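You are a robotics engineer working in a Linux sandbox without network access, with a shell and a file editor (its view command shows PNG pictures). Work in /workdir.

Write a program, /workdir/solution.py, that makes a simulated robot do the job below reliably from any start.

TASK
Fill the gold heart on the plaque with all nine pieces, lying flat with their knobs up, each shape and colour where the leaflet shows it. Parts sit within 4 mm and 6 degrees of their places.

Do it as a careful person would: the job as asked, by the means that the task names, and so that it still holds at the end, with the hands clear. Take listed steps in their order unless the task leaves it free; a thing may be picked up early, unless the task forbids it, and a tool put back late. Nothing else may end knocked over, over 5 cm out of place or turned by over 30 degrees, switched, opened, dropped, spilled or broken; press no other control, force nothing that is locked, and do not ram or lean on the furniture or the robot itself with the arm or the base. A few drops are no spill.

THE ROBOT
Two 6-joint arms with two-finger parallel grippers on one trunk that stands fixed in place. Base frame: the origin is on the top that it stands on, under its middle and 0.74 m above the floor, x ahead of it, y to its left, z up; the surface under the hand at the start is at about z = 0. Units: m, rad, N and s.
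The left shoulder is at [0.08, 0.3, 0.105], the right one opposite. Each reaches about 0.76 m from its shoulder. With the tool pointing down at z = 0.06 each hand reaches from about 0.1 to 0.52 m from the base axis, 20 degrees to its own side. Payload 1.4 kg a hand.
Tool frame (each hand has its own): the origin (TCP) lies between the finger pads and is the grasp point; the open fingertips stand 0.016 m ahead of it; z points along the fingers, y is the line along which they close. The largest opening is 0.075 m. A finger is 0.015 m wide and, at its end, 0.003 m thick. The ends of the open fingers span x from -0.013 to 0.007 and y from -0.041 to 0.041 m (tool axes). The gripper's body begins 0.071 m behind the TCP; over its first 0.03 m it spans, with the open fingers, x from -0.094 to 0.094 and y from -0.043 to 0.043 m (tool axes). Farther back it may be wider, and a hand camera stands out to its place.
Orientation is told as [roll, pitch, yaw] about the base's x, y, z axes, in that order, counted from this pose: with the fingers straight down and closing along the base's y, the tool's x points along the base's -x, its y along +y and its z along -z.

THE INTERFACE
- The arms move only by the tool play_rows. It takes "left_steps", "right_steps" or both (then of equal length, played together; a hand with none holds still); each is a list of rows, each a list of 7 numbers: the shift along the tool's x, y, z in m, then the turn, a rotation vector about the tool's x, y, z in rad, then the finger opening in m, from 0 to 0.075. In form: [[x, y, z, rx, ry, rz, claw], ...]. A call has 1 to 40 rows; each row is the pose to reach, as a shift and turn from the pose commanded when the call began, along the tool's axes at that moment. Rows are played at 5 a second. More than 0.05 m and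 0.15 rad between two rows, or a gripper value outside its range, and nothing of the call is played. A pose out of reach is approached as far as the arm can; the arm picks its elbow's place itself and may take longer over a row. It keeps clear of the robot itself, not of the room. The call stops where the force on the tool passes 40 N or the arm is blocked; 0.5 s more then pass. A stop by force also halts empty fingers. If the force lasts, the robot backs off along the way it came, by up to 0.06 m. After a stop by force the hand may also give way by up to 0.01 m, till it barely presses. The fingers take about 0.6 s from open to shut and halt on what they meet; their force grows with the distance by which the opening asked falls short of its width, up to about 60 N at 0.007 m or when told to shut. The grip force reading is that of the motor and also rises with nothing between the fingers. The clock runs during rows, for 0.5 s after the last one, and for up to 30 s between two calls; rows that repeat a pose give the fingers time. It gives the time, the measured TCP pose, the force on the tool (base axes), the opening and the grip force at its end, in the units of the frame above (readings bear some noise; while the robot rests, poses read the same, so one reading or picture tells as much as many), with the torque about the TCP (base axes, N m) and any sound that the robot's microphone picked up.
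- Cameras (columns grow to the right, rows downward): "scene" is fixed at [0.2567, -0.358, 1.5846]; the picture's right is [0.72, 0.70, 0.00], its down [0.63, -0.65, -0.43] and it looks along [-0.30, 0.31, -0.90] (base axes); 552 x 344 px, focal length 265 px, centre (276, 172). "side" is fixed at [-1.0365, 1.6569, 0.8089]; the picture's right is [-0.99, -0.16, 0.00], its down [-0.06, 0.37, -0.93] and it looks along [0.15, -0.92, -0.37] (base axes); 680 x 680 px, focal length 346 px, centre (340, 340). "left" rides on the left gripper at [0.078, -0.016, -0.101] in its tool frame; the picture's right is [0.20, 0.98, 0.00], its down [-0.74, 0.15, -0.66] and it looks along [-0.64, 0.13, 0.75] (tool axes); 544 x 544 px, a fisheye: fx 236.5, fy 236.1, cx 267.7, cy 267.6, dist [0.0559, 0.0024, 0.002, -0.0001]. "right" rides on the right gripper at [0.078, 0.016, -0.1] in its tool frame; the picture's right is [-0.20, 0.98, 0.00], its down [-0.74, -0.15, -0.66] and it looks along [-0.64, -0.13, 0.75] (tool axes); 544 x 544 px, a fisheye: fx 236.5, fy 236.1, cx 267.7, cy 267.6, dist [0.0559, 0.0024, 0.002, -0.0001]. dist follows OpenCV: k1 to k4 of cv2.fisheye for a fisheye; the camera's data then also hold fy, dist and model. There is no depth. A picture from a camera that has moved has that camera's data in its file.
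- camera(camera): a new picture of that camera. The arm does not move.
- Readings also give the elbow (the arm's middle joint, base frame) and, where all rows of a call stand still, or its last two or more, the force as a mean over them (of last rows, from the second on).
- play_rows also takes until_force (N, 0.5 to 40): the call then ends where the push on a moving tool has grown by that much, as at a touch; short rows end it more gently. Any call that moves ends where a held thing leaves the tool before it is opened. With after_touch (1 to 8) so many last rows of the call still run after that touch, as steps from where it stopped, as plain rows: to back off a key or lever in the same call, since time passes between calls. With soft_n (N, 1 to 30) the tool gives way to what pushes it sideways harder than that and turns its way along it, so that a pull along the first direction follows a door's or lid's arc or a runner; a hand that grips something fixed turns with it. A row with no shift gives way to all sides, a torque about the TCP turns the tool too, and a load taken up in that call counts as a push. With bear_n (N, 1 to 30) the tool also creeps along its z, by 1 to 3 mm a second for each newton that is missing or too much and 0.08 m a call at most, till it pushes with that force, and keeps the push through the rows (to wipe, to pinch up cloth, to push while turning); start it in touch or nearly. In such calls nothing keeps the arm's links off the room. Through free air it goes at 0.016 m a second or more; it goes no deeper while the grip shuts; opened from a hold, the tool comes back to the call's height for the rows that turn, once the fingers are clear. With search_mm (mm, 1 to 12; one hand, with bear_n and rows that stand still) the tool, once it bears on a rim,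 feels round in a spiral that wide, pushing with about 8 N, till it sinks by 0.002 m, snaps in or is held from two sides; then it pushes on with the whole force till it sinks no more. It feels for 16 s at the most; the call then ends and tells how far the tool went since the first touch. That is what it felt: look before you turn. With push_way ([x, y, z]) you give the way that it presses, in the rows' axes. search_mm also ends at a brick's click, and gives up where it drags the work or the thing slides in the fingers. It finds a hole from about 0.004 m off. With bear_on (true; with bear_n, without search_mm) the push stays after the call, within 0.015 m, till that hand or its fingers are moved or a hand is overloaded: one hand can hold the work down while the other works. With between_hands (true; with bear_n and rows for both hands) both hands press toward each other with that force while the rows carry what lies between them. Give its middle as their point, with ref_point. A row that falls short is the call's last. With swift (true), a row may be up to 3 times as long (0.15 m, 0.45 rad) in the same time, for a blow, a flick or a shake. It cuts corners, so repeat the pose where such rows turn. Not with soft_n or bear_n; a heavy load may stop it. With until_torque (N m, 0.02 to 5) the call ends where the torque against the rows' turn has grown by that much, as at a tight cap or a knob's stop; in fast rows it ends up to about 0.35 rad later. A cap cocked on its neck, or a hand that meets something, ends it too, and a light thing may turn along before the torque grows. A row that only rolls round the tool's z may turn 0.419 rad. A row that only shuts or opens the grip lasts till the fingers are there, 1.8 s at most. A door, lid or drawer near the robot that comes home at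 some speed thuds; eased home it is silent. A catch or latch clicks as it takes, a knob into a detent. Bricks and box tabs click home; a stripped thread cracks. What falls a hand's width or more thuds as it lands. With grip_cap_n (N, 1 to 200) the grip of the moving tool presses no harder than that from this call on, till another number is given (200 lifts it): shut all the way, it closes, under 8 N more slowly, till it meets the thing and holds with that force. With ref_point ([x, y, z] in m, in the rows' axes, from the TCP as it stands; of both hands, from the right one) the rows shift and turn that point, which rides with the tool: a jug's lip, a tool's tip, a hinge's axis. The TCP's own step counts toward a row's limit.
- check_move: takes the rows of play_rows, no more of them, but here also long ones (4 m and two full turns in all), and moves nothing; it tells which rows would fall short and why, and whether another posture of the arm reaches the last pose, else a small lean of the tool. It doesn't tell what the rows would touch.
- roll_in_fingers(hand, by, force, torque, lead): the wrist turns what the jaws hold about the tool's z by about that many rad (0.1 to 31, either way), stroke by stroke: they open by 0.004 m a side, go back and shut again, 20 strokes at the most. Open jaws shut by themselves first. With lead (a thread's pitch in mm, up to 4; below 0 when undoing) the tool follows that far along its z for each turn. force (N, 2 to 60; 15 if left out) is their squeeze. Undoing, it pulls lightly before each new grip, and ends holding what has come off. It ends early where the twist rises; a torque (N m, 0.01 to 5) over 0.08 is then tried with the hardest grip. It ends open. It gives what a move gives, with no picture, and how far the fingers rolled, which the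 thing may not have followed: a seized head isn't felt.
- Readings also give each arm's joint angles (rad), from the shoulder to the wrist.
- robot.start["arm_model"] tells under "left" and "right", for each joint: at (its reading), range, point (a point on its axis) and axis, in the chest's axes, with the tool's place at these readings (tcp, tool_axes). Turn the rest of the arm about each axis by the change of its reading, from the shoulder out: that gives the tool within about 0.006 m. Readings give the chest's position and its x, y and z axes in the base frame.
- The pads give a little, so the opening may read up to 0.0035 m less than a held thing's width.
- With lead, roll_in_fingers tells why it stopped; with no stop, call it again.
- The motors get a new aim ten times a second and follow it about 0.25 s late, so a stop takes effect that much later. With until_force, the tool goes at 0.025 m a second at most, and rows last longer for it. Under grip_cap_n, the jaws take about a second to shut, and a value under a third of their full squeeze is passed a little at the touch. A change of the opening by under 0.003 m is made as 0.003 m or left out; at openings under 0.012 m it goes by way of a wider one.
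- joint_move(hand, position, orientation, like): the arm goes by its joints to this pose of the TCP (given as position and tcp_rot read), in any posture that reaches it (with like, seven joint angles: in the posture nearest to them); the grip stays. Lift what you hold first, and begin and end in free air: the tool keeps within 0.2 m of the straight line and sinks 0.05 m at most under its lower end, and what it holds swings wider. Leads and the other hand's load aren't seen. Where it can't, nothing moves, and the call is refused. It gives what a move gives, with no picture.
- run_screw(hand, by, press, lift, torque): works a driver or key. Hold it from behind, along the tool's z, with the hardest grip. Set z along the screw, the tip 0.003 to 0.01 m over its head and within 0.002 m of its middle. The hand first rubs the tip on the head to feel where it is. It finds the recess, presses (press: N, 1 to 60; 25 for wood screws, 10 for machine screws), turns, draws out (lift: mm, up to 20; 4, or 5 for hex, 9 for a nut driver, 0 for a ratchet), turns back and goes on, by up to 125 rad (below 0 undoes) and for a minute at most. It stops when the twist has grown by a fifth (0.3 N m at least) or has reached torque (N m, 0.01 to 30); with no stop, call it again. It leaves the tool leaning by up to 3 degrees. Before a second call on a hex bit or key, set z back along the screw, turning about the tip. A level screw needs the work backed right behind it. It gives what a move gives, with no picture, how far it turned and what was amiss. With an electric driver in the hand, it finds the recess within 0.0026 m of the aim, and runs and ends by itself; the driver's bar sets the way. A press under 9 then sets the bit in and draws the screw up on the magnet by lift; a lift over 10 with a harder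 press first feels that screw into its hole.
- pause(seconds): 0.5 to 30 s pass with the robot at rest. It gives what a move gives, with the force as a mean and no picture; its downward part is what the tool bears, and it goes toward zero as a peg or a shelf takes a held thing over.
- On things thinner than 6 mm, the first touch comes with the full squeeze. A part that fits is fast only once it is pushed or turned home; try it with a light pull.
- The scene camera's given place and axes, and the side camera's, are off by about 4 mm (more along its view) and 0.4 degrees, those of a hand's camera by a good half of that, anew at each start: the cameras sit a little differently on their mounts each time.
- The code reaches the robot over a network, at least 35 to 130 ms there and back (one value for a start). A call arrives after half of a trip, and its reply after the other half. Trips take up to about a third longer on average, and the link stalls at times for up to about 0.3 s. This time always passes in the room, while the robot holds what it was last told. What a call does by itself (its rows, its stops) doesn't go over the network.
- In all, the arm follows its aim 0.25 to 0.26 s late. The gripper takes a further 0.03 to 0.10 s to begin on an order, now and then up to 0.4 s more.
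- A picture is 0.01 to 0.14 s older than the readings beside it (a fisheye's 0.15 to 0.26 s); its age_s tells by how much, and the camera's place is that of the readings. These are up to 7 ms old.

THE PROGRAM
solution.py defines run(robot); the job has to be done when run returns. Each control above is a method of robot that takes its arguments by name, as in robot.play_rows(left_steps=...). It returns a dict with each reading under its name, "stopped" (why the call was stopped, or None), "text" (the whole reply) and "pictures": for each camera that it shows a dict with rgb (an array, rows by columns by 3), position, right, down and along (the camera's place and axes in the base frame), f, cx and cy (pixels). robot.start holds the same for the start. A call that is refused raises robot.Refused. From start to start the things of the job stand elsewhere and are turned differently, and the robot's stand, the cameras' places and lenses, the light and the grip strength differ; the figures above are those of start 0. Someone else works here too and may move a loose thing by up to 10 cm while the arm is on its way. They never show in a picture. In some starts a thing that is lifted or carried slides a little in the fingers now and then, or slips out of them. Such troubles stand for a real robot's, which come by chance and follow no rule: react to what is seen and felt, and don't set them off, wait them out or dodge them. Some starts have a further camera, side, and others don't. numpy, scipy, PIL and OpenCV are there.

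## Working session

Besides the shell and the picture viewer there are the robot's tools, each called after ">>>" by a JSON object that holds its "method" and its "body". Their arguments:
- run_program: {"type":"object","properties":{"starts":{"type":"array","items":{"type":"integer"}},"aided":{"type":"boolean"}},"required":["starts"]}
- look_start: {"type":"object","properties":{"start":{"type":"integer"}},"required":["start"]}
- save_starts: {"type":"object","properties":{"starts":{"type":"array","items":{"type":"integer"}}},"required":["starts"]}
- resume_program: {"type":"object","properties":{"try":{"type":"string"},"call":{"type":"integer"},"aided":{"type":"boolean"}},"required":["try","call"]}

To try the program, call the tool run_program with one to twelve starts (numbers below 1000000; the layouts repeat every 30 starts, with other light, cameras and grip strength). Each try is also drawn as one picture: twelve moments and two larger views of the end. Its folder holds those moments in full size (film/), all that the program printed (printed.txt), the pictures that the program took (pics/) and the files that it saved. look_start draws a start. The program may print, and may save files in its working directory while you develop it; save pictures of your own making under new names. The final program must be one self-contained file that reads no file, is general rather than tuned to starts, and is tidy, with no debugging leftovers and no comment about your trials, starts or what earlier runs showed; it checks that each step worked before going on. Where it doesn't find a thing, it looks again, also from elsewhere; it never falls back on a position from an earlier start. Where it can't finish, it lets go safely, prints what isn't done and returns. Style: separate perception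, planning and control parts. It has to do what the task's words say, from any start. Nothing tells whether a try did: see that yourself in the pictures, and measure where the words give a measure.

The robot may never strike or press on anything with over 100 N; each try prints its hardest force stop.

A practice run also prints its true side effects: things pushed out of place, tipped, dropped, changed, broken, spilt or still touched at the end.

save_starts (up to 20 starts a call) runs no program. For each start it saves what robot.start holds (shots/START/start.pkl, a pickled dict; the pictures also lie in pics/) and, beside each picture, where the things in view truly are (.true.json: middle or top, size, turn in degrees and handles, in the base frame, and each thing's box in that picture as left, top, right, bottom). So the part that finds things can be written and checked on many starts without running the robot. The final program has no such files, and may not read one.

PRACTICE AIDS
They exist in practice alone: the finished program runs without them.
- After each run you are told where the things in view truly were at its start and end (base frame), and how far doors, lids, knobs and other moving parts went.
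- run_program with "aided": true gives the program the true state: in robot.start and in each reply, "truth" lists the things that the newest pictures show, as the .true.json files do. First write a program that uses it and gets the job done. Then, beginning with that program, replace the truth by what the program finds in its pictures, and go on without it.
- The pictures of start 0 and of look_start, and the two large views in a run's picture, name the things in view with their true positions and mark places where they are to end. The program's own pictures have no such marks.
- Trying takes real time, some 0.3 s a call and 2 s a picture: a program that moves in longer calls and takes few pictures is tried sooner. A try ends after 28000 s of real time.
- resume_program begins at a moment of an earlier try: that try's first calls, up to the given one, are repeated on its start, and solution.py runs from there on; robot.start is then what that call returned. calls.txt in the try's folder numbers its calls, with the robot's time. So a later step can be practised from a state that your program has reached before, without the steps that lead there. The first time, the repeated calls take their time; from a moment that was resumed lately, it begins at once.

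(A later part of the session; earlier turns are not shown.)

>>> {"method": "run_program", "body": {"starts": [28,10,2], "aided": true}}

```text
start 28: the program ran to its end; ended at 734 s after 413 calls; force stops 0; side effects: none; picture: runs/012_start28/film.png
truly, at the start (base frame, m): heart plaque middle [0.289, 0.044, 0.019], turned -90.0 degrees; teal square piece middle [0.259, 0.344, 0.021], turned -70.0 degrees; orange long piece middle [0.476, -0.261, 0.021], turned -128.0 degrees; purple slanted piece middle [0.433, 0.341, 0.021], turned 136.0 degrees; yellow triangle piece middle [0.171, -0.139, 0.021], turned -132.0 degrees; red quarter piece middle [0.463, -0.054, 0.021], turned -133.0 degrees; pink quarter piece middle [0.223, 0.229, 0.021], turned 19.0 degrees; blue quarter piece middle [0.448, 0.168, 0.021], turned -113.0 degrees; green wedge piece middle [0.439, 0.245, 0.021], turned -18.0 degrees; pink wedge piece middle [0.481, 0.063, 0.021], turned -16.0 degrees; cardboard base middle [0.406, 0.531, 0.005], turned 85.0 degrees; heart mosaic project board middle [0.334, 0.044, 0.005], turned -90.0 degrees; heart mosaic leaflet middle [0.619, 0.044, 0.133], turned -90.0 degrees
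truly, at the end (base frame, m): heart plaque middle [0.313, 0.021, 0.019], turned -90.0 degrees; teal square piece middle [0.272, 0.021, 0.034], turned -180.0 degrees; orange long piece middle [0.325, -0.011, 0.034], turned -90.0 degrees; purple slanted piece middle [0.322, 0.039, 0.034], turned 90.0 degrees; yellow triangle piece middle [0.307, 0.074, 0.034], turned -90.0 degrees; red quarter piece middle [0.365, 0.056, 0.034], turned -89.0 degrees; pink quarter piece middle [0.34, 0.08, 0.034], turned -90.0 degrees; blue quarter piece middle [0.339, -0.037, 0.034], turned -90.0 degrees; green wedge piece middle [0.365, -0.029, 0.034], turned -89.0 degrees; pink wedge piece middle [0.364, 0.004, 0.034], turned -90.0 degrees; cardboard base middle [0.406, 0.531, 0.005], turned 85.0 degrees; heart mosaic project board middle [0.334, 0.044, 0.005], turned -90.0 degrees
05 p153 710s]       flat pink wedge 0.98 0.98 0.88 [-0.1  1.   2.6]
[405 p153 710s]       flat green wedge 0.98 0.98 0.73 [-0.7  1.1  5.9]
[405 p153 710s]       flat orange long piece 0.98 0.98 0.62 [-1.7  1.7  6.6]
[405 p153 710s]       flat purple slanted piece 0.64 0.58 0.81 [-2.  -0.6 -6.3]
[405 p153 710s]       flat blue quarter 0.82 0.82 0.65 [ 0.4 -0.6 -1.7]
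[407 p154 716s]       flat teal square 0.91 0.91 0.46 [ 0.7  0.3 -6.4]
[407 p154 716s]       flat yellow triangle 0.96 0.96 0.42 [-1.6  0.8 -5.8]
[407 p154 716s]       flat pink quarter 0.96 0.96 0.54 [-1.   0.6 -2. ]
[407 p154 716s]       flat red quarter 0.92 0.89 0.92 [-1.   0.9 29.2]
[407 p154 716s]       flat pink wedge 0.96 0.79 0.81 [0.2 1.  6.3]
[407 p154 716s]       flat green wedge 0.48 0.39 1.0 [-0.1  1.  12.2]
[407 p154 716s]       flat orange long piece 0.83 0.83 0.65 [-1.3  1.9  9.8]
[407 p154 716s]       flat purple slanted piece 0.81 0.81 0.92 [-1.1 -0.   0.1]
[407 p154 716s]       flat blue quarter 0.73 0.72 1.0 [ 0.6 -0.3 -1.4]
[410 p155 726s]       flat teal square 0.7 0.7 0.65 [ 0.7  0.4 -2.5]
[410 p155 726s]       flat yellow triangle 0.96 0.96 0.58 [-1.3  0.9 -3.7]
[410 p155 726s]       flat pink quarter 0.74 0.74 0.88 [-1.   0.8 -3.7]
[410 p155 726s]       flat red quarter 0.61 0.6 0.92 [-1.   0.8 29.5]
[410 p155 726s]       flat pink wedge 0.96 0.77 0.96 [ 0.4  1.  11.1]
[410 p155 726s]       flat green wedge 0.58 0.42 0.96 [-0.1  0.9  8.3]
[410 p155 726s]       flat orange long piece 0.72 0.72 0.65 [-1.1  1.9 13.8]
[410 p155 726s]       flat purple slanted piece 0.65 0.65 0.96 [-1.  -0.2 -0.6]
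[410 p155 726s]       flat blue quarter 0.68 0.6 1.0 [ 0.7 -0.5 -1.2]
[412 p156 729s]       flat teal square 0.75 0.75 0.62 [ 0.  -0.7 -0.1]
[412 p156 729s]       flat yellow triangle 0.93 0.89 0.54 [-1.4  0.4 -4.4]
[412 p156 729s]       flat pink quarter 0.8 0.74 0.54 [-1.1  0.1  4.7]
[412 p156 729s]       flat red quarter 0.86 0.82 0.62 [-1.   0.8 28.4]
[412 p156 729s]       flat pink wedge 0.98 0.89 0.88 [0.5 1.1 2.4]
[412 p156 729s]       flat green wedge 0.95 0.86 1.0 [-0.2  1.   3.6]
[412 p156 729s]       flat orange long piece 0.67 0.67 0.42 [-1.5  1.4  5.5]
[412 p156 729s]       flat purple slanted piece 0.9 0.9 0.92 [ -1.6  -0.5 -10.6]
[412 p156 729s]       flat blue quarter 0.71 0.71 0.58 [ 0.4  0.3 17.7]
All nine pieces lie in the heart.
[413 p156 734s] zeros [array([-7.7, -0.9, -7.3, 17.6, -5.9,  6.2]), array([-8.4,  5.6, -2.7, 50.8, 32.9, 51.6])] real 580.51 cpu 85.33

start 10: the program ran to its end; ended at 764 s after 421 calls; force stops 0; side effects: none; picture: runs/012_start10/film.png
truly, at the start (base frame, m): heart plaque middle [0.289, 0.094, 0.019], turned -90.0 degrees; teal square piece middle [0.247, 0.479, 0.02], turned -144.0 degrees; orange long piece middle [0.301, -0.213, 0.021], turned -148.0 degrees; purple slanted piece middle [0.376, 0.466, 0.021], turned 93.0 degrees; yellow triangle piece middle [0.157, -0.09, 0.019], turned -68.0 degrees; red quarter piece middle [0.467, 0.141, 0.021], turned -98.0 degrees; pink quarter piece middle [0.235, 0.323, 0.021], turned 73.0 degrees; blue quarter piece middle [0.445, 0.313, 0.021], turned -62.0 degrees; green wedge piece middle [0.349, 0.308, 0.021], turned 15.0 degrees; pink wedge piece middle [0.437, 0.009, 0.021], turned 122.0 degrees; heart mosaic project board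 middle [0.334, 0.094, 0.005], turned -90.0 degrees; heart mosaic leaflet middle [0.624, 0.094, 0.133], turned -91.0 degrees; cardboard base middle [0.229, 0.574, 0.005], turned 89.0 degrees; desk caddy project board middle [0.322, 0.094, -0.28], turned -90.0 degrees
truly, at the end (base frame, m): heart plaque middle [0.29, 0.095, 0.019], turned -90.0 degrees; teal square piece middle [0.248, 0.094, 0.034], turned 90.0 degrees; orange long piece middle [0.298, 0.061, 0.034], turned -90.0 degrees; purple slanted piece middle [0.298, 0.112, 0.034], turned 90.0 degrees; yellow triangle piece middle [0.283, 0.146, 0.034], turned -89.0 degrees; red quarter piece middle [0.339, 0.129, 0.034], turned -89.0 degrees; pink quarter piece middle [0.316, 0.153, 0.034], turned -89.0 degrees; blue quarter piece middle [0.316, 0.038, 0.034], turned -90.0 degrees; green wedge piece middle [0.342, 0.046, 0.034], turned -87.0 degrees; pink wedge piece middle [0.341, 0.079, 0.034], turned -87.0 degrees; cardboard base middle [0.229, 0.574, 0.005], turned 89.0 degrees; heart mosaic project board middle [0.334, 0.094, 0.005], turned -90.0 degrees; heart mosaic leaflet middle [0.624, 0.094, 0.133], turned -91.0 degrees

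[413 p163 738s]       flat pink quarter 0.98 0.98 0.62 [-0.3 -0.9  6.2]
[413 p163 738s]       flat pink wedge 0.98 0.86 0.96 [-1.4  0.2 39.8]
[413 p163 738s]       flat green wedge 0.59 0.45 1.0 [-1.   0.7 32.5]
[413 p163 738s]       flat red quarter 0.99 0.99 0.92 [-0.7 -1.2 10.2]
[413 p163 738s]       flat blue quarter 0.52 0.48 0.96 [-0.6 -1.4  5.8]
[416 p164 749s]       flat teal square 0.49 0.49 0.96 [-0.2 -1.1  0.1]
[416 p164 749s]       flat orange long piece 0.97 0.97 0.38 [-0.6 -1.2  0.1]
[416 p164 749s]       flat purple slanted piece 0.44 0.4 1.0 [ -0.3  -1.6 -13.9]
[416 p164 749s]       flat yellow triangle 0.9 0.66 0.85 [-0.7  0.1 12. ]
[416 p164 749s]       flat pink quarter 0.85 0.61 0.5 [-0.9 -0.5  4.3]
[416 p164 749s]       flat pink wedge 0.96 0.74 0.96 [-1.7  0.4 38.9]
[416 p164 749s]       flat green wedge 0.71 0.55 0.96 [-1.4  0.9 36.7]
[416 p164 749s]       flat red quarter 0.93 0.82 1.0 [-1.2 -0.9  7.3]
[416 p164 749s]       flat blue quarter 0.99 0.99 1.0 [-1.  -1.1  3. ]
[418 p165 753s]       flat teal square 0.72 0.66 0.95 [-0.3 -1.2 -2.2]
[418 p165 753s]       flat orange long piece 0.95 0.95 0.5 [-0.7 -1.7  2.1]
[418 p165 753s]       flat purple slanted piece 0.45 0.42 1.0 [-0.5 -1.5 -9.4]
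[418 p165 753s]       flat yellow triangle 0.87 0.69 0.96 [-0.8  0.  13.6]
[418 p165 753s]       flat pink quarter 0.88 0.74 1.0 [-0.9 -0.5 14.8]
[418 p165 753s]       flat pink wedge 1.0 0.94 0.88 [-1.9  0.4 37.1]
[418 p165 753s]       flat green wedge 0.8 0.73 0.88 [-2.   0.5 25.7]
[418 p165 753s]       flat red quarter 0.92 0.92 1.0 [-1.3 -1.   6.8]
[418 p165 753s]       flat blue quarter 0.86 0.86 0.62 [-1.1 -1.4 -6.2]
[420 p166 759s]       flat teal square 0.99 0.99 0.31 [-0.1 -0.9  0.2]
[420 p166 759s]       flat orange long piece 0.94 0.94 0.58 [-0.3 -1.2  5.1]
[420 p166 759s]       flat purple slanted piece 0.79 0.79 0.92 [ 0.1 -1.3  0.4]
[420 p166 759s]       flat yellow triangle 0.95 0.9 0.85 [-0.5  0.5  8.3]
[420 p166 759s]       flat pink quarter 0.84 0.82 0.65 [-0.8 -0.4 10.2]
[420 p166 759s]       flat pink wedge 0.98 0.85 0.92 [-1.6  0.3 42.5]
[420 p166 759s]       flat green wedge 0.7 0.61 1.0 [-1.5  0.8 41.8]
[420 p166 759s]       flat red quarter 0.99 0.91 0.77 [-1.  -1.   3.1]
[420 p166 759s]       flat blue quarter 0.6 0.6 0.96 [-1.  -0.9  5.2]
All nine pieces lie in the heart.
[421 p166 764s] zeros [array([-24.4,  -0.9, -14.6, -37.5, -35.1,  49. ]), array([-38.4,  13.4,  -9.5,   9. , -36. ,  22.3])] real 573.47 cpu 86.69

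start 2: the program ran to its end; ended at 2029 s after 1178 calls; force stops 0; side effects: none; picture: runs/012_start2/film.png
truly, at the start (base frame, m): heart plaque middle [0.412, 0.145, 0.019], turned -90.0 degrees; teal square piece middle [0.203, 0.458, 0.02], turned -64.0 degrees; orange long piece middle [0.351, -0.196, 0.021], turned 94.0 degrees; purple slanted piece middle [0.37, 0.498, 0.021], turned 123.0 degrees; yellow triangle piece middle [0.234, -0.067, 0.021], turned 40.0 degrees; red quarter piece middle [0.384, -0.038, 0.021], turned 9.0 degrees; pink quarter piece middle [0.228, 0.355, 0.021], turned -46.0 degrees; blue quarter piece middle [0.497, 0.324, 0.021], turned -89.0 degrees; green wedge piece middle [0.387, 0.312, 0.021], turned -8.0 degrees; pink wedge piece middle [0.534, -0.031, 0.021], turned 164.0 degrees; heart mosaic project board middle [0.381, 0.156, 0.005], turned -89.0 degrees; keepsake album project board middle [0.372, 0.144, -0.136], turned -90.0 degrees; heart mosaic leaflet middle [0.669, 0.144, 0.133], turned -90.0 degrees; cardboard base middle [0.444, 0.644, 0.005], turned 74.0 degrees; green paper tube middle [0.372, -0.156, -0.244], turned -90.0 degrees; caddy shell middle [0.412, 0.144, -0.261], turned -90.0 degrees
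truly, at the end (base frame, m): heart plaque middle [0.412, 0.145, 0.019], turned -90.0 degrees; teal square piece middle [0.375, 0.142, 0.034], turned -179.0 degrees; orange long piece middle [0.418, -0.061, 0.021], turned -135.0 degrees; purple slanted piece middle [0.423, 0.162, 0.034], turned 91.0 degrees; yellow triangle piece middle [0.403, 0.195, 0.034], turned -89.0 degrees; red quarter piece middle [0.463, 0.18, 0.034], turned -89.0 degrees; pink quarter piece middle [0.437, 0.203, 0.034], turned -89.0 degrees; blue quarter piece middle [0.438, 0.09, 0.034], turned -91.0 degrees; green wedge piece middle [0.463, 0.094, 0.034], turned -91.0 degrees; pink wedge piece middle [0.464, 0.128, 0.034], turned -91.0 degrees; heart mosaic project board middle [0.382, 0.156, 0.005], turned -89.0 degrees; cardboard base middle [0.444, 0.644, 0.005], turned 74.0 degrees; keepsake album project board middle [0.372, 0.144, -0.136], turned -90.0 degrees; heart mosaic leaflet middle [0.669, 0.144, 0.133], turned -90.0 degrees
2]
[1170 p420 2002s]       flat pink quarter 1.0 1.0 0.65 [ 0.  -1.1  9.2]
[1170 p420 2002s]       flat red quarter 1.0 1.0 0.85 [-0.9  0.6 13.5]
[1170 p420 2002s]       flat blue quarter 0.78 0.66 1.0 [ -2.4  -0.9 -20.4]
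[1170 p420 2002s]       flat pink wedge 0.98 0.85 1.0 [  0.4   1.  -22.7]
[1170 p420 2002s]       flat green wedge 0.54 0.33 0.96 [ -0.    0.6 -12.3]
[1170 p420 2002s]       flat yellow triangle 0.96 0.96 0.5 [ 0.3 -1.5  4.1]
[1173 p421 2014s]       flat teal square 0.62 0.58 0.27 [ 0.7  2.8 17. ]
[1173 p421 2014s]       flat purple slanted piece 0.79 0.72 1.0 [-0.8  1.7  8.3]
[1173 p421 2014s]       flat pink quarter 0.98 0.51 0.5 [-1.  -0.5  6.7]
[1173 p421 2014s]       flat red quarter 0.76 0.61 0.96 [-1.9  0.6 38.9]
[1173 p421 2014s]       flat blue quarter 0.99 0.88 1.0 [ -2.7  -0.6 -22.4]
[1173 p421 2014s]       flat pink wedge 0.83 0.58 1.0 [  0.2   0.9 -20.2]
[1173 p421 2014s]       flat green wedge 0.88 0.56 0.73 [ -0.2   0.9 -24.2]
[1173 p421 2014s]       flat yellow triangle 0.98 0.66 0.77 [-0.1 -1.2  0.8]
[1175 p422 2018s]       flat teal square 0.77 0.71 0.17 [-0.2  1.8 15.8]
[1175 p422 2018s]       flat purple slanted piece 0.83 0.76 0.88 [-0.7  1.7 16.4]
[1175 p422 2018s]       flat pink quarter 0.98 0.66 1.0 [-1.  -0.7  6.8]
[1175 p422 2018s]       flat red quarter 0.76 0.66 0.85 [-1.8  0.6 44.1]
[1175 p422 2018s]       flat blue quarter 0.99 0.99 0.69 [ -2.8  -0.7 -17.1]
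[1175 p422 2018s]       flat pink wedge 0.98 0.62 0.85 [ -0.1   1.1 -19.7]
[1175 p422 2018s]       flat green wedge 0.89 0.73 0.77 [ -0.5   0.8 -24. ]
[1175 p422 2018s]       flat yellow triangle 0.73 0.4 0.92 [-0.1 -1.4  9.3]
[1177 p423 2024s]       flat teal square 0.45 0.45 0.08 [-2.1  0.1 14.7]
[1177 p423 2024s]       flat purple slanted piece 0.81 0.79 1.0 [-0.7  1.7  9.3]
[1177 p423 2024s]       flat pink quarter 1.0 0.79 0.58 [-0.6 -0.7  6.5]
[1177 p423 2024s]       flat red quarter 0.53 0.47 0.77 [-1.5  0.6 25.2]
[1177 p423 2024s]       flat blue quarter 0.94 0.94 1.0 [ -2.4  -0.5 -23. ]
[1177 p423 2024s]       flat pink wedge 0.98 0.83 0.96 [  0.4   1.2 -27. ]
[1177 p423 2024s]       flat green wedge 0.86 0.73 0.92 [  0.1   0.8 -25.3]
[1177 p423 2024s]       flat yellow triangle 0.93 0.81 0.92 [ 0.  -1.3  2.8]
[1177 p423 2024s] NOT CONFIRMED teal square
Not in place: teal square, orange long piece
[1178 p423 2029s] zeros [array([  6. ,  -0.7,   0.7,  32.5,  21.3, -33.1]), array([-26.2,   7.1,   3.8,  60.8,   0.6,  13.3])] real 1449.45 cpu 136.53
```

```bash
cd /workdir; grep -v '  flat\|  held\|crossing\|whole arm' runs/012_start28/printed.txt | cut -c1-190
```

```text
[25 p12 47s] ===== teal square left spot None cost 0.04
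[28 p13 85s] pick change [-1.3 -1.6 -1.8  0.   0.  -0.9] 1.0 1.0
[30 p14 90s] grasp miss [0.  2.4 0.5] 0.99 0.78
[35 p16 99s] entry [0.  1.2 0.  0.  0.  0. ] play 1.65
[44 p20 111s] down [ -1.7  -0.2   0.8 -26.2  30.3  -1.1] by readings [ -2.3  -0.7   0.  -29.7  32.3  -0.4]
[49 p21 118s] ===== orange long piece right spot None cost 0.07
[52 p22 126s] pick change [ 1.1 -3.1 -0.9  0.   0.   9.9] 0.99 1.0
[54 p23 131s] grasp miss [-0.1 -0.8 -1.4] 1.0 0.64
[59 p25 140s] entry [-0.4  0.   0.   0.   0.   0. ] play 1.08
[65 p28 147s] down [  1.4  -0.2   1.8 -12.4 -37.7  -0. ] by readings [  2.4  -1.    0.9 -13.4 -40.6  -1.1]
[70 p29 155s] ===== purple slanted piece left spot None cost 0.0
[73 p30 163s] pick change [  0.8   5.6   2.8   0.    0.  -15.4] 0.94 0.97
[75 p31 168s] grasp miss [ 0.6  2.2 -0.1] 0.96 0.62
[80 p33 177s] entry [-1.8  1.8  0.   0.   0.   0. ] play 1.17
[86 p36 184s] down [ -0.4  -1.1   2.  -29.7  32.6  -0.2] by readings [ -0.4  -1.9   1.2 -33.2  35.   -2.1]
[91 p37 192s] ===== yellow triangle left spot None cost 0.68
[93 p38 195s] pick change [  2.7  -0.6  -0.4   0.    0.  -11. ] 0.87 0.81
[95 p39 199s] grasp miss [ 4.7 -1.2  0.9] 0.81 0.44
[97 p40 201s] grasp miss [ 1.3 -0.5  1.8] 0.85 0.49
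[102 p42 210s] entry [-2.2  3.   0.   0.   0.   0. ] play 1.13
[110 p45 222s] down [ -0.6  -1.4   1.4 -30.4  33.7   2.6] by readings [ -0.9  -1.8   0.5 -32.9  34.3   2.6]
[115 p46 229s] ===== pink quarter left spot None cost 0.22
[117 p47 233s] pick change [-0.1  3.3 -2.4  0.   0.  -3.2] 1.0 1.0
[119 p48 238s] grasp miss [2.3 2.6 0.8] 1.0 0.68
[124 p50 248s] entry [-1.   1.2  0.   0.   0.   0. ] play -0.76
[135 p55 263s] down [ -0.9   1.8   7.7 -11.3  20.   -0.4] by readings [ -0.3   1.2   6.4 -16.8  17.5  -1.5]
[146 p59 279s] down [ -0.7  -0.1   8.  -19.5   8.    1.1] by readings [ -0.8  -0.9   7.1 -22.6   6.7   2.5]
[152 p62 286s] down [ -0.5  -0.8   7.9 -29.4  12.2   1.8] by readings [ -0.4  -1.4   7.1 -31.5  13.1   2. ]
[156 p64 291s] down [  0.3  -1.6   1.9 -43.7  17.3   2. ] by readings [ -0.1  -2.3   0.7 -45.5  19.2   0.4]
[163 p66 301s] ===== red quarter right spot None cost 2.06
[166 p67 309s] pick change [ -3.4   1.9   2.2   0.    0.  -17.4] 1.0 0.92
[168 p68 315s] grasp miss [ 4.2 -1.3  0.3] 1.0 0.59
[170 p69 318s] grasp miss [ 3.3 -1.1  0.6] 1.0 0.6
[172 p70 320s] grasp miss [ 3.3 -1.1  0.6] 1.0 0.6
[174 p71 323s] grasp miss [ 3.2 -1.1  0.7] 1.0 0.6
[179 p73 330s] entry [-0.4  0.6  0.   0.   0.   0. ] play 0.01
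[188 p76 345s] down [  0.8  -0.9   0.8  -8.6 -13.1  -0.8] by readings [  1.3  -1.1  -0.1  -7.5 -14.7   0.3]
[194 p78 352s] ===== blue quarter left spot None cost 0.15
[197 p79 361s] pick change [-1.2  1.5  1.6  0.   0.   4.5] 1.0 1.0
[199 p80 367s] grasp miss [ 4.7 -2.4 -0. ] 1.0 0.66
[201 p81 369s] grasp miss [-2.4 -2.1 -0.1] 0.95 0.69
[206 p83 377s] entry [0.2 0.2 0.  0.  0.  0. ] play 0.5
[220 p87 399s] down [ -1.2  -0.4   0.4 -30.   20.5   1.3] by readings [ -1.6  -1.1  -0.1 -33.4  22.2   0.2]
[227 p89 410s] ===== pink wedge left spot None cost 2.23
[229 p90 413s] pick change [ 0.4  7.8  1.3  0.   0.  -6. ] 0.99 0.86
[231 p91 418s] grasp miss [ 2.1 -3.  -0.4] 0.97 0.52
[236 p93 426s] entry [ 0.  -0.6  0.   0.   0.   0. ] play 0.78
[240 p95 431s] down [ -0.7  -0.7   1.  -24.1  24.9  -3.9] by readings [ -1.1  -0.7   0.7 -25.   25.9  -3.7]
[245 p96 438s] ===== green wedge left spot None cost 0.21
[247 p97 443s] pick change [ 0.   3.1 -4.   0.   0.  -0. ] 0.98 0.89
[249 p98 446s] grasp miss [-1.7 -0.4  1.2] 0.97 0.55
[254 p100 454s] entry [ 0.  -0.2  0.   0.   0.   0. ] play 0.89
[258 p102 460s] down [ -1.4  -1.6   0.8 -19.8  19.7   0.4] by readings [ -2.3  -2.   -0.5 -23.4  24.1  -0. ]
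[279 p111 508s] NOT CONFIRMED orange long piece
[279 p111 508s] NOT CONFIRMED purple slanted piece
[279 p111 508s] NOT CONFIRMED blue quarter
[282 p112 517s] ===== orange long piece left spot None cost 0.0
[284 p113 520s] pick change [ 0.7 -1.2  0.9  0.   0.  -0.2] 0.91 0.93
[286 p114 524s] grasp miss [-2.6  0.3 -0.1] 0.97 0.81
[288 p115 527s] grasp miss [-2.2  0.2 -0.9] 0.95 0.79
[293 p117 533s] entry [-0.6 -0.6  0.   0.   0.   0. ] play 0.41
[302 p120 548s] down [ -0.1  -0.4   1.  -24.5  27.6   0.5] by readings [ -0.8  -0.5   0.3 -26.7  29.7   0.7]
[307 p121 555s] ===== purple slanted piece left spot None cost 0.0
[309 p122 557s] pick change [ 0.7 -2.1 -2.2  0.   0.   5.1] 0.66 0.69
[311 p123 562s] grasp miss [ 1.  -0.3 -0.7] 0.62 0.4
[316 p125 567s] entry [-0.2  0.4  0.   0.   0.   0. ] play 0.2
[348 p133 621s] down [-0.1  0.6  8.4  3.2  2.1  7. ] by readings [-0.5  0.6  7.6 -1.5  1.4  9. ]
[373 p141 659s] down [ -1.   -0.9   2.  -24.1  28.9   2.5] by readings [ -1.3  -1.    1.4 -27.1  30.5   1.7]
[378 p142 667s] ===== blue quarter left spot None cost 1.32
[380 p143 669s] pick change [ 19.9  20.7   8.2  38.5 -68.6  -1.2] 0.63 0.58
[380 p143 669s] SETBACK the blue quarter needs another grasp
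[380 p143 669s] ===== blue quarter right spot None cost 0.0
[383 p144 679s] pick change [-0.2 -1.  -2.7  0.   0.  -3.3] 0.8 0.78
[385 p145 683s] grasp miss [0.2 0.8 0.5] 0.64 0.32
[390 p147 689s] entry [0.2 0.4 0.  0.  0.  0. ] play 0.34
[394 p149 695s] down [  0.4  -0.7   0.5 -26.4 -25.9  -5. ] by readings [  1.6  -0.9   0.2 -28.5 -27.5  -7.6]
All nine pieces lie in the heart.
[413 p156 734s] zeros [array([-7.7, -0.9, -7.3, 17.6, -5.9,  6.2]), array([-8.4,  5.6, -2.7, 50.8, 32.9, 51.6])] real 580.51 cpu 85.33
```

```bash
cd /workdir && grep  '=====\|SETBACK\|STOPPED\|NOT\|down' runs/012_start2/printed.txt | cut -c1-170; echo; grep  '=====\|SETBACK\|STOPPED\|NOT\|down' runs/012_start10/printed.txt | cut -c1-170
```

```text
[25 p12 44s] ===== teal square left spot None cost 0.59
[45 p20 112s] down [ -0.3  -0.8   1.5 -39.3   0.8  -0.6] by readings [  0.3  -1.8   0.7 -43.6   1.2  -1.2]
[50 p21 119s] ===== orange long piece right spot [ 241.  -164.5] cost 6.97
[63 p25 145s] ===== orange long piece left spot None cost 1.82
[66 p26 155s] SETBACK the orange long piece needs another grasp
[66 p26 155s] ===== orange long piece right spot [ 241.  -164.5] cost 6.86
[79 p30 181s] ===== orange long piece left spot None cost 1.82
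[82 p31 191s] SETBACK the orange long piece needs another grasp
[82 p31 191s] ===== orange long piece right spot [ 241.  -164.5] cost 6.91
[95 p35 218s] ===== orange long piece left spot None cost 1.82
[98 p36 228s] SETBACK the orange long piece needs another grasp
[98 p36 228s] ===== orange long piece right spot [ 241.  -164.5] cost 6.96
[111 p40 256s] ===== purple slanted piece left spot None cost 0.02
[127 p47 283s] down [  0.   -1.3   1.1 -25.9  10.9   4.5] by readings [  0.8  -2.1   0.5 -31.7   9.2   2.9]
[132 p48 290s] ===== yellow triangle left spot None cost 0.84
[151 p57 322s] down [ -1.5   0.9  -0.2 -12.   12.9   3.5] by readings [ -1.3   0.2  -0.6 -13.9  13.6   0.8]
[169 p64 363s] NOT CONFIRMED yellow triangle
[172 p65 372s] ===== yellow triangle left spot None cost 0.03
[174 p66 377s] SETBACK the yellow triangle is not where it was
[176 p67 381s] ===== yellow triangle left spot None cost 0.03
[191 p74 406s] down [  0.7  -0.8  -0.2 -41.8  -2.9   5.7] by readings [  0.2  -1.5  -0.8 -46.   -2.2   7.4]
[196 p75 413s] ===== pink quarter left spot None cost 0.2
[211 p82 435s] down [ -0.4  -1.5   1.  -19.8   1.4   5.1] by readings [ -0.5  -1.9   0.7 -20.5   1.5   4.9]
[227 p88 471s] NOT CONFIRMED pink quarter
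[230 p89 480s] ===== pink quarter left spot None cost 0.01
[245 p96 505s] down [  0.4  -1.    1.4 -35.1  -4.3  -0.1] by readings [  1.   -2.2   0.6 -40.5  -4.5  -0.2]
[250 p97 512s] ===== red quarter left spot None cost 1.02
[270 p105 548s] down [ -0.   -1.4   0.5 -38.4  -5.4  -1.8] by readings [  0.1  -1.8  -0.2 -41.4  -2.8   0.3]
[274 p106 553s] ===== blue quarter left spot None cost 0.55
[290 p113 577s] down [ -1.2  -0.8   0.5 -15.8  12.8   5.1] by readings [ -0.9  -1.2  -0.2 -16.6  10.7   4.2]
[295 p114 584s] SETBACK no hand can take the pink wedge
[298 p115 593s] ===== pink wedge right spot [241. 154.] cost 7.4
[310 p119 615s] ===== pink wedge left spot None cost 0.5
[328 p126 648s] down [ -1.   -1.4   1.1 -19.2   5.1   3. ] by readings [ -0.9  -1.8   0.3 -24.1   3.2   4.3]
[333 p127 655s] ===== green wedge left spot None cost 1.02
[355 p136 690s] down [ -0.6  -1.2   0.4 -33.3   5.5   1.4] by readings [  0.   -1.8  -0.3 -34.6   4.1   0.1]
[376 p145 736s] NOT CONFIRMED yellow triangle
[376 p145 736s] ===== orange long piece right spot [290.1 -58.3] cost 5.13
[388 p149 761s] ===== orange long piece left spot None cost 0.25
[407 p156 797s] down [  0.3   0.1   9.1 -23.3   3.4  -4.9] by readings [  0.6  -0.4   7.6 -28.6   4.1  -5.1]
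[411 p158 802s] down [  0.1   0.3   9.3 -30.3   7.8  -4.5] by readings [ -0.1  -0.4   7.2 -34.3   9.7  -4.7]
[420 p161 814s] down [-0.3  0.1  9.  -3.9 -5.3  4. ] by readings [-0.2  0.1  7.4 -7.7 -6.3  5.4]
[438 p166 841s] down [  0.3   0.3   7.5   4.1 -14.8   0.1] by readings [  0.4  -0.1   6.4   1.  -13.   -0.2]
[439 p166 842s] SETBACK the orange long piece does not go in
[444 p167 854s] ===== orange long piece left spot None cost 0.04
[462 p175 882s] down [  0.7  -0.2   8.4 -21.4   0.9   0.6] by readings [  1.1  -0.8   6.9 -25.9   0.7   0.6]
[481 p180 910s] down [ -0.3   0.5   8.4 -20.    2.   -2. ] by readings [ -0.3   0.    6.8 -21.5   2.   -1.5]
[497 p185 933s] down [ -0.1   1.    8.9 -13.1  -7.2  -2.5] by readings [  0.1   0.3   7.5 -18.7  -8.2  -3.1]
[510 p189 952s] down [  0.1   0.7   8.8 -10.6 -11.7   0.3] by readings [  0.6   0.1   7.4 -13.2 -12.2  -2.5]
[511 p189 953s] SETBACK the orange long piece does not go in
[516 p190 964s] ===== orange long piece left spot None cost 0.06
[541 p199 1002s] down [  0.3  -0.5   8.5 -19.8   9.8  -0.4] by readings [  1.   -1.1   6.8 -20.1   7.2  -2.7]
[549 p203 1011s] down [ 0.2 -0.1  8.3 -8.7 -5.4  1.9] by readings [ -0.1  -0.3   6.9 -11.5  -5.2   1.3]
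[561 p208 1026s] down [  0.   -0.2   8.6  -7.4 -10.5   0.7] by readings [  0.5  -1.1   7.  -11.3 -11.4   0.1]
[583 p214 1059s] down [  0.7   0.3   8.6 -15.2 -13.   -2.3] by readings [  0.8  -0.7   7.2 -20.7 -14.2  -4. ]
[584 p214 1061s] SETBACK the orange long piece does not go in
[589 p215 1073s] ===== orange long piece left spot None cost 0.14
[612 p223 1109s] down [ 0.2 -0.8  8.6 -1.2 -5.6 -0.8] by readings [ 0.5 -1.2  7.4 -4.8 -5.9 -0.7]
[619 p226 1118s] down [ 0.3  0.3  8.6  3.2 -7.6 -0.1] by readings [ 0.2  0.1  7.3  0.4 -6.7 -1.9]
[633 p230 1138s] down [-0.3 -0.   8.7 -6.  -5.3 -0.9] by readings [-0.6 -0.5  7.1 -7.3 -4.8 -0.6]
[648 p235 1160s] down [-0.   0.8  8.4 -1.6 -8.5  3.4] by readings [ 0.1  0.6  7.2 -4.8 -9.   1.5]
[649 p235 1161s] SETBACK the orange long piece does not go in
[654 p236 1173s] ===== orange long piece left spot None cost 0.13
[672 p243 1201s] down [  0.3  -0.6   8.6 -19.8   7.6   2.4] by readings [  0.4  -1.2   7.2 -23.9   8.1   2.6]
[676 p245 1206s] down [  0.3  -0.6   8.8 -24.9  11.1   2.4] by readings [  0.1  -0.5   6.5 -28.9  11.3   3.8]
[689 p249 1224s] down [-0.3  0.4  7.5 -9.8  2.7  2.6] by readings [ -0.5  -0.3   5.9 -13.1   3.2   2.4]
[693 p251 1229s] down [ -0.4   0.4   7.6 -13.8   5.2   2.6] by readings [ -0.1  -0.1   5.7 -16.9   4.4   0.9]
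[694 p251 1231s] SETBACK the orange long piece does not go in
[699 p252 1243s] ===== orange long piece left spot None cost 0.43
[722 p260 1281s] down [  0.2   0.    8.7 -15.6  10.4  -0.7] by readings [  0.7  -0.3   7.4 -17.5  11.9  -2. ]
[740 p265 1309s] down [  0.6  -0.7   7.8 -13.4  -5.9  -1.5] by readings [  0.1  -1.    6.4 -17.8  -4.9  -0.9]
[761 p271 1340s] down [ 0.2  0.6  7.8 -1.2 -8.5  3.4] by readings [ 0.5  0.3  6.2 -4.4 -7.2  1.7]
[768 p274 1349s] down [-0.   0.4  7.8 -3.1 -8.   3.9] by readings [-0.   0.1  6.3 -6.2 -7.4  4. ]
[769 p274 1351s] SETBACK the orange long piece does not go in
[774 p275 1362s] ===== yellow triangle left spot None cost 0.09
[776 p276 1366s] SETBACK the yellow triangle is not where it was
[778 p277 1369s] ===== yellow triangle left spot None cost 0.65
[800 p286 1399s] down [  0.7  -0.5   0.3 -33.7   2.3   2.3] by readings [  0.9  -1.9  -0.6 -38.5   0.4   4. ]
[814 p291 1429s] ===== orange long piece left spot None cost 0.35
[830 p298 1459s] down [-0.6  0.6  8.  -1.4  5.9 -0.2] by readings [-1.2  0.5  7.2 -3.8  5.3 -1.3]
[838 p301 1470s] down [ 0.4 -0.4  8.1 -8.5 -0.8  0.6] by readings [  0.6  -1.2   6.9 -12.6   0.8   0.2]
[842 p303 1474s] down [  0.1  -0.3   8.2 -12.3   3.1   0.6] by readings [ -0.   -0.8   5.9 -15.7   5.5  -1.7]
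[846 p305 1478s] down [ -0.3   0.    8.4 -15.8   7.7   0.8] by readings [ -0.2  -0.5   6.4 -20.3   9.6  -1.5]
[847 p305 1480s] SETBACK the orange long piece does not go in
[852 p306 1492s] ===== orange long piece left spot None cost 0.38
[880 p315 1539s] down [ 1.  -0.4  8.  -2.8  2.2  0.5] by readings [ 1.2 -1.5  6.8 -6.9  2.   0.6]
[889 p318 1552s] down [ 0.7 -0.7  8.1 -7.3  4.6  0.8] by readings [  1.2  -1.6   6.7 -11.7   3.7  -1.2]
[893 p320 1556s] down [  0.6  -0.6   8.2 -12.5   7.4   0.8] by readings [  0.9  -1.2   6.1 -15.    8.   -1.1]
[897 p322 1561s] down [  0.6  -0.6   8.3 -15.3   9.1   0.8] by readings [  0.5  -1.1   6.4 -18.2  10.1   0.9]
[898 p322 1562s] SETBACK the orange long piece does not go in
[903 p323 1574s] ===== orange long piece left spot None cost 1.15
[916 p329 1596s] down [  1.6  -0.5   8.7 -24.3  16.7  -6.6] by readings [  1.9  -1.3   7.5 -28.1  19.5  -6.9]
[922 p332 1602s] down [  0.1   0.8   9.  -23.7  30.   -3.9] by readings [  0.7   0.1   7.1 -26.4  30.2  -6.6]
[930 p335 1613s] down [ 1.  -0.4  8.4 -1.   1.9 -1.5] by readings [ 0.6 -0.7  6.9 -5.9  2.3  0.4]
[934 p337 1617s] down [ 0.9  0.1  8.4 -4.3  5.7 -1.6] by readings [ 1.2 -0.6  6.7 -7.6  6.9 -3.3]
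[935 p337 1619s] SETBACK the orange long piece does not go in
[940 p338 1634s] ===== orange long piece left spot None cost 0.68
[960 p346 1670s] down [ 0.2 -0.3  8.3 -8.   0.1 -0.9] by readings [  0.8  -0.7   7.  -10.2  -2.7   0.3]
[968 p349 1681s] down [-0.4 -0.4  8.4 -7.3  1.9 -0.1] by readings [ -0.1  -1.1   6.7 -12.5   0.5  -0.1]
[974 p352 1688s] down [-0.4 -0.4  8.4 -8.3  2.5 -0.1] by readings [ -0.3  -1.1   7.  -12.7   3.4  -2.1]
[1006 p360 1737s] down [  0.6   0.    6.2 -22.5   5.    2.3] by readings [  0.2  -0.2   5.  -26.4   5.    3.6]
[1007 p360 1739s] SETBACK the orange long piece does not go in
[1012 p361 1750s] ===== orange long piece left spot None cost 3.7
[1030 p368 1779s] down [ 0.1  0.7  9.9  3.5  7.  -3.5] by readings [-0.4  1.   8.4  0.7  7.4 -3.3]
[1034 p370 1784s] down [-0.6  1.8 10.   3.7 21.8 -6.2] by readings [-0.7  1.6  7.9  1.6 21.8 -6.4]
[1040 p373 1790s] down [-0.5  0.8 10.2  0.6 28.8 -1.9] by readings [-0.7  0.8  8.5 -2.7 29.  -3.7]
[1047 p376 1799s] down [  0.4  -0.4   7.7 -18.3 -10.5 -12.7] by readings [ -0.1  -0.5   6.1 -19.4  -9.8 -10.9]
[1048 p376 1801s] SETBACK the orange long piece does not go in
[1053 p377 1816s] ===== orange long piece left spot None cost 0.83
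[1079 p386 1866s] down [  0.6   0.2   8.8 -14.3   4.7  -0.6] by readings [  0.7  -0.5   7.2 -17.9   4.3   0.7]
[1087 p389 1876s] down [  0.9   0.4   8.8 -18.4   3.4  -3.8] by readings [  1.3  -0.3   7.2 -22.9   3.6  -3.6]
[1093 p392 1883s] down [  0.6   1.2   8.9 -20.3   6.9  -3.8] by readings [  1.5   0.2   7.1 -26.1   5.8  -4. ]
[1099 p395 1889s] down [  0.5  -0.1   9.  -31.1   8.6  -3.4] by readings [  0.5  -0.8   7.4 -36.2   7.9  -1. ]
[1100 p395 1891s] SETBACK the orange long piece does not go in
[1105 p396 1903s] ===== orange long piece left spot None cost 4.52
[1123 p403 1931s] down [  0.9   1.6   8.5 -15.6  13.2   0. ] by readings [  1.4   0.9   6.7 -20.5  13.   -1.9]
[1134 p407 1946s] down [  1.8   2.1   8.   -3.7 -12.4  -4.3] by readings [  2.1   1.4   6.7  -6.3 -13.2  -4.9]
[1146 p411 1962s] down [  3.    2.8   8.4  -4.3 -18.7  -1.3] by readings [  3.4   2.2   7.2  -8.8 -20.3  -3.7]
[1158 p416 1977s] down [  0.7   0.7   8.5  -8.4 -11.   -0.8] by readings [  1.2   0.4   6.8 -11.2 -11.3  -2.2]
[1159 p416 1979s] SETBACK the orange long piece does not go in
[1177 p423 2024s] NOT CONFIRMED teal square

[25 p12 46s] ===== teal square left spot None cost 0.67
[41 p19 109s] down [ -0.9  -1.1   1.1 -23.   19.8  -0.1] by readings [ -1.   -1.2   0.5 -25.   19.8  -1.9]
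[48 p21 119s] ===== orange long piece right spot None cost 0.67
[65 p28 148s] down [ -0.2   0.1   1.3  -7.6 -21.6   0.5] by readings [  0.1   0.1   0.5  -7.2 -24.    0.8]
[70 p29 155s] ===== purple slanted piece left spot None cost 0.09
[89 p37 189s] down [ -0.3  -1.1   1.3 -31.5  21.4  -1.4] by readings [ -0.5  -2.1   0.9 -36.4  23.6  -0.6]
[94 p38 196s] ===== yellow triangle left spot None cost 1.51
[111 p46 228s] down [ -0.8  -1.    1.9 -16.1   7.7   1.2] by readings [ -1.2  -1.7   1.4 -20.4   9.9   1. ]
[116 p47 235s] ===== pink quarter left spot None cost 0.38
[132 p54 270s] down [ -0.6  -0.7   1.9 -35.3  23.6  -3.1] by readings [ -1.1  -1.2   1.6 -40.4  24.1  -2.3]
[137 p55 277s] ===== red quarter left spot None cost 0.71
[152 p62 302s] down [ -0.4  -1.3   0.8 -31.7  20.5   1.8] by readings [ -0.5  -1.4   0.5 -31.9  22.3   1.9]
[158 p64 309s] ===== blue quarter left spot None cost 0.06
[176 p72 338s] down [ -1.6  -0.2   0.8 -17.8  36.6   0.9] by readings [ -2.1  -0.9   0.3 -21.6  39.3   1.6]
[185 p75 350s] ===== pink wedge left spot None cost 1.91
[228 p89 430s] down [-0.6 -0.2  4.6 -1.4 20.5 -3.9] by readings [-1.3 -1.   3.7 -5.6 26.  -3. ]
[243 p95 450s] down [-0.5 -0.6  5.   5.8 20.6  0. ] by readings [-0.8 -1.1  4.1  2.2 20.5  0. ]
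[247 p97 455s] down [-0.8 -0.2  5.1  5.  22.  -0.3] by readings [-0.8 -0.3  4.2  4.8 25.4 -0.1]
[251 p99 460s] down [-1.   0.1  5.1  6.  26.4 -0.4] by readings [-1.  -0.1  4.4  4.6 28.1 -2.1]
[252 p99 462s] SETBACK the pink wedge does not go in
[257 p100 472s] ===== pink wedge left spot None cost 0.49
[280 p109 508s] down [ -1.2  -1.1   1.8 -23.3  16.2   2.7] by readings [ -1.4  -1.5   1.4 -27.2  17.6   1.3]
[287 p111 517s] ===== green wedge left spot None cost 0.1
[293 p113 528s] STOPPED time_s: 528.3 | left_position: [0.3456, 0.3086, 0.0845] | left_tcp_rot: [-0.004, 0.07, 0.595] | left_contact_force: [-0.5, -0.3, -2.5] | left_ft_t
[293 p113 528s] SETBACK left arm: stopped in row 6 (left hand): the held thing left the tool; the commanded pose is now the measured one
[297 p114 534s] ===== green wedge left spot None cost 0.47
[315 p121 565s] down [-0.5  0.2  0.2 -2.6 29.9  2.4] by readings [-0.7 -1.3 -0.  -7.3 33.2  2.2]
[334 p129 605s] NOT CONFIRMED red quarter
[334 p129 605s] NOT CONFIRMED blue quarter
[337 p130 614s] ===== red quarter left spot None cost 0.17
[341 p132 622s] SETBACK the red quarter is not under the hand
[343 p133 624s] ===== red quarter left spot None cost 0.1
[347 p135 632s] SETBACK the red quarter is not under the hand
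[349 p136 635s] ===== red quarter left spot None cost 0.15
[369 p144 667s] down [ -0.3  -1.1   0.4 -34.9  20.7  -1.2] by readings [ -0.2  -1.7   0.  -37.6  22.1  -3.2]
[375 p146 675s] ===== blue quarter left spot None cost 0.01
[379 p148 681s] SETBACK the blue quarter is not under the hand
[381 p149 684s] ===== blue quarter left spot None cost 0.18
[396 p156 705s] down [ -0.4  -0.7   0.8 -22.   26.6   1.2] by readings [ -0.6  -1.4   0.4 -22.5  31.2   0.9]
```

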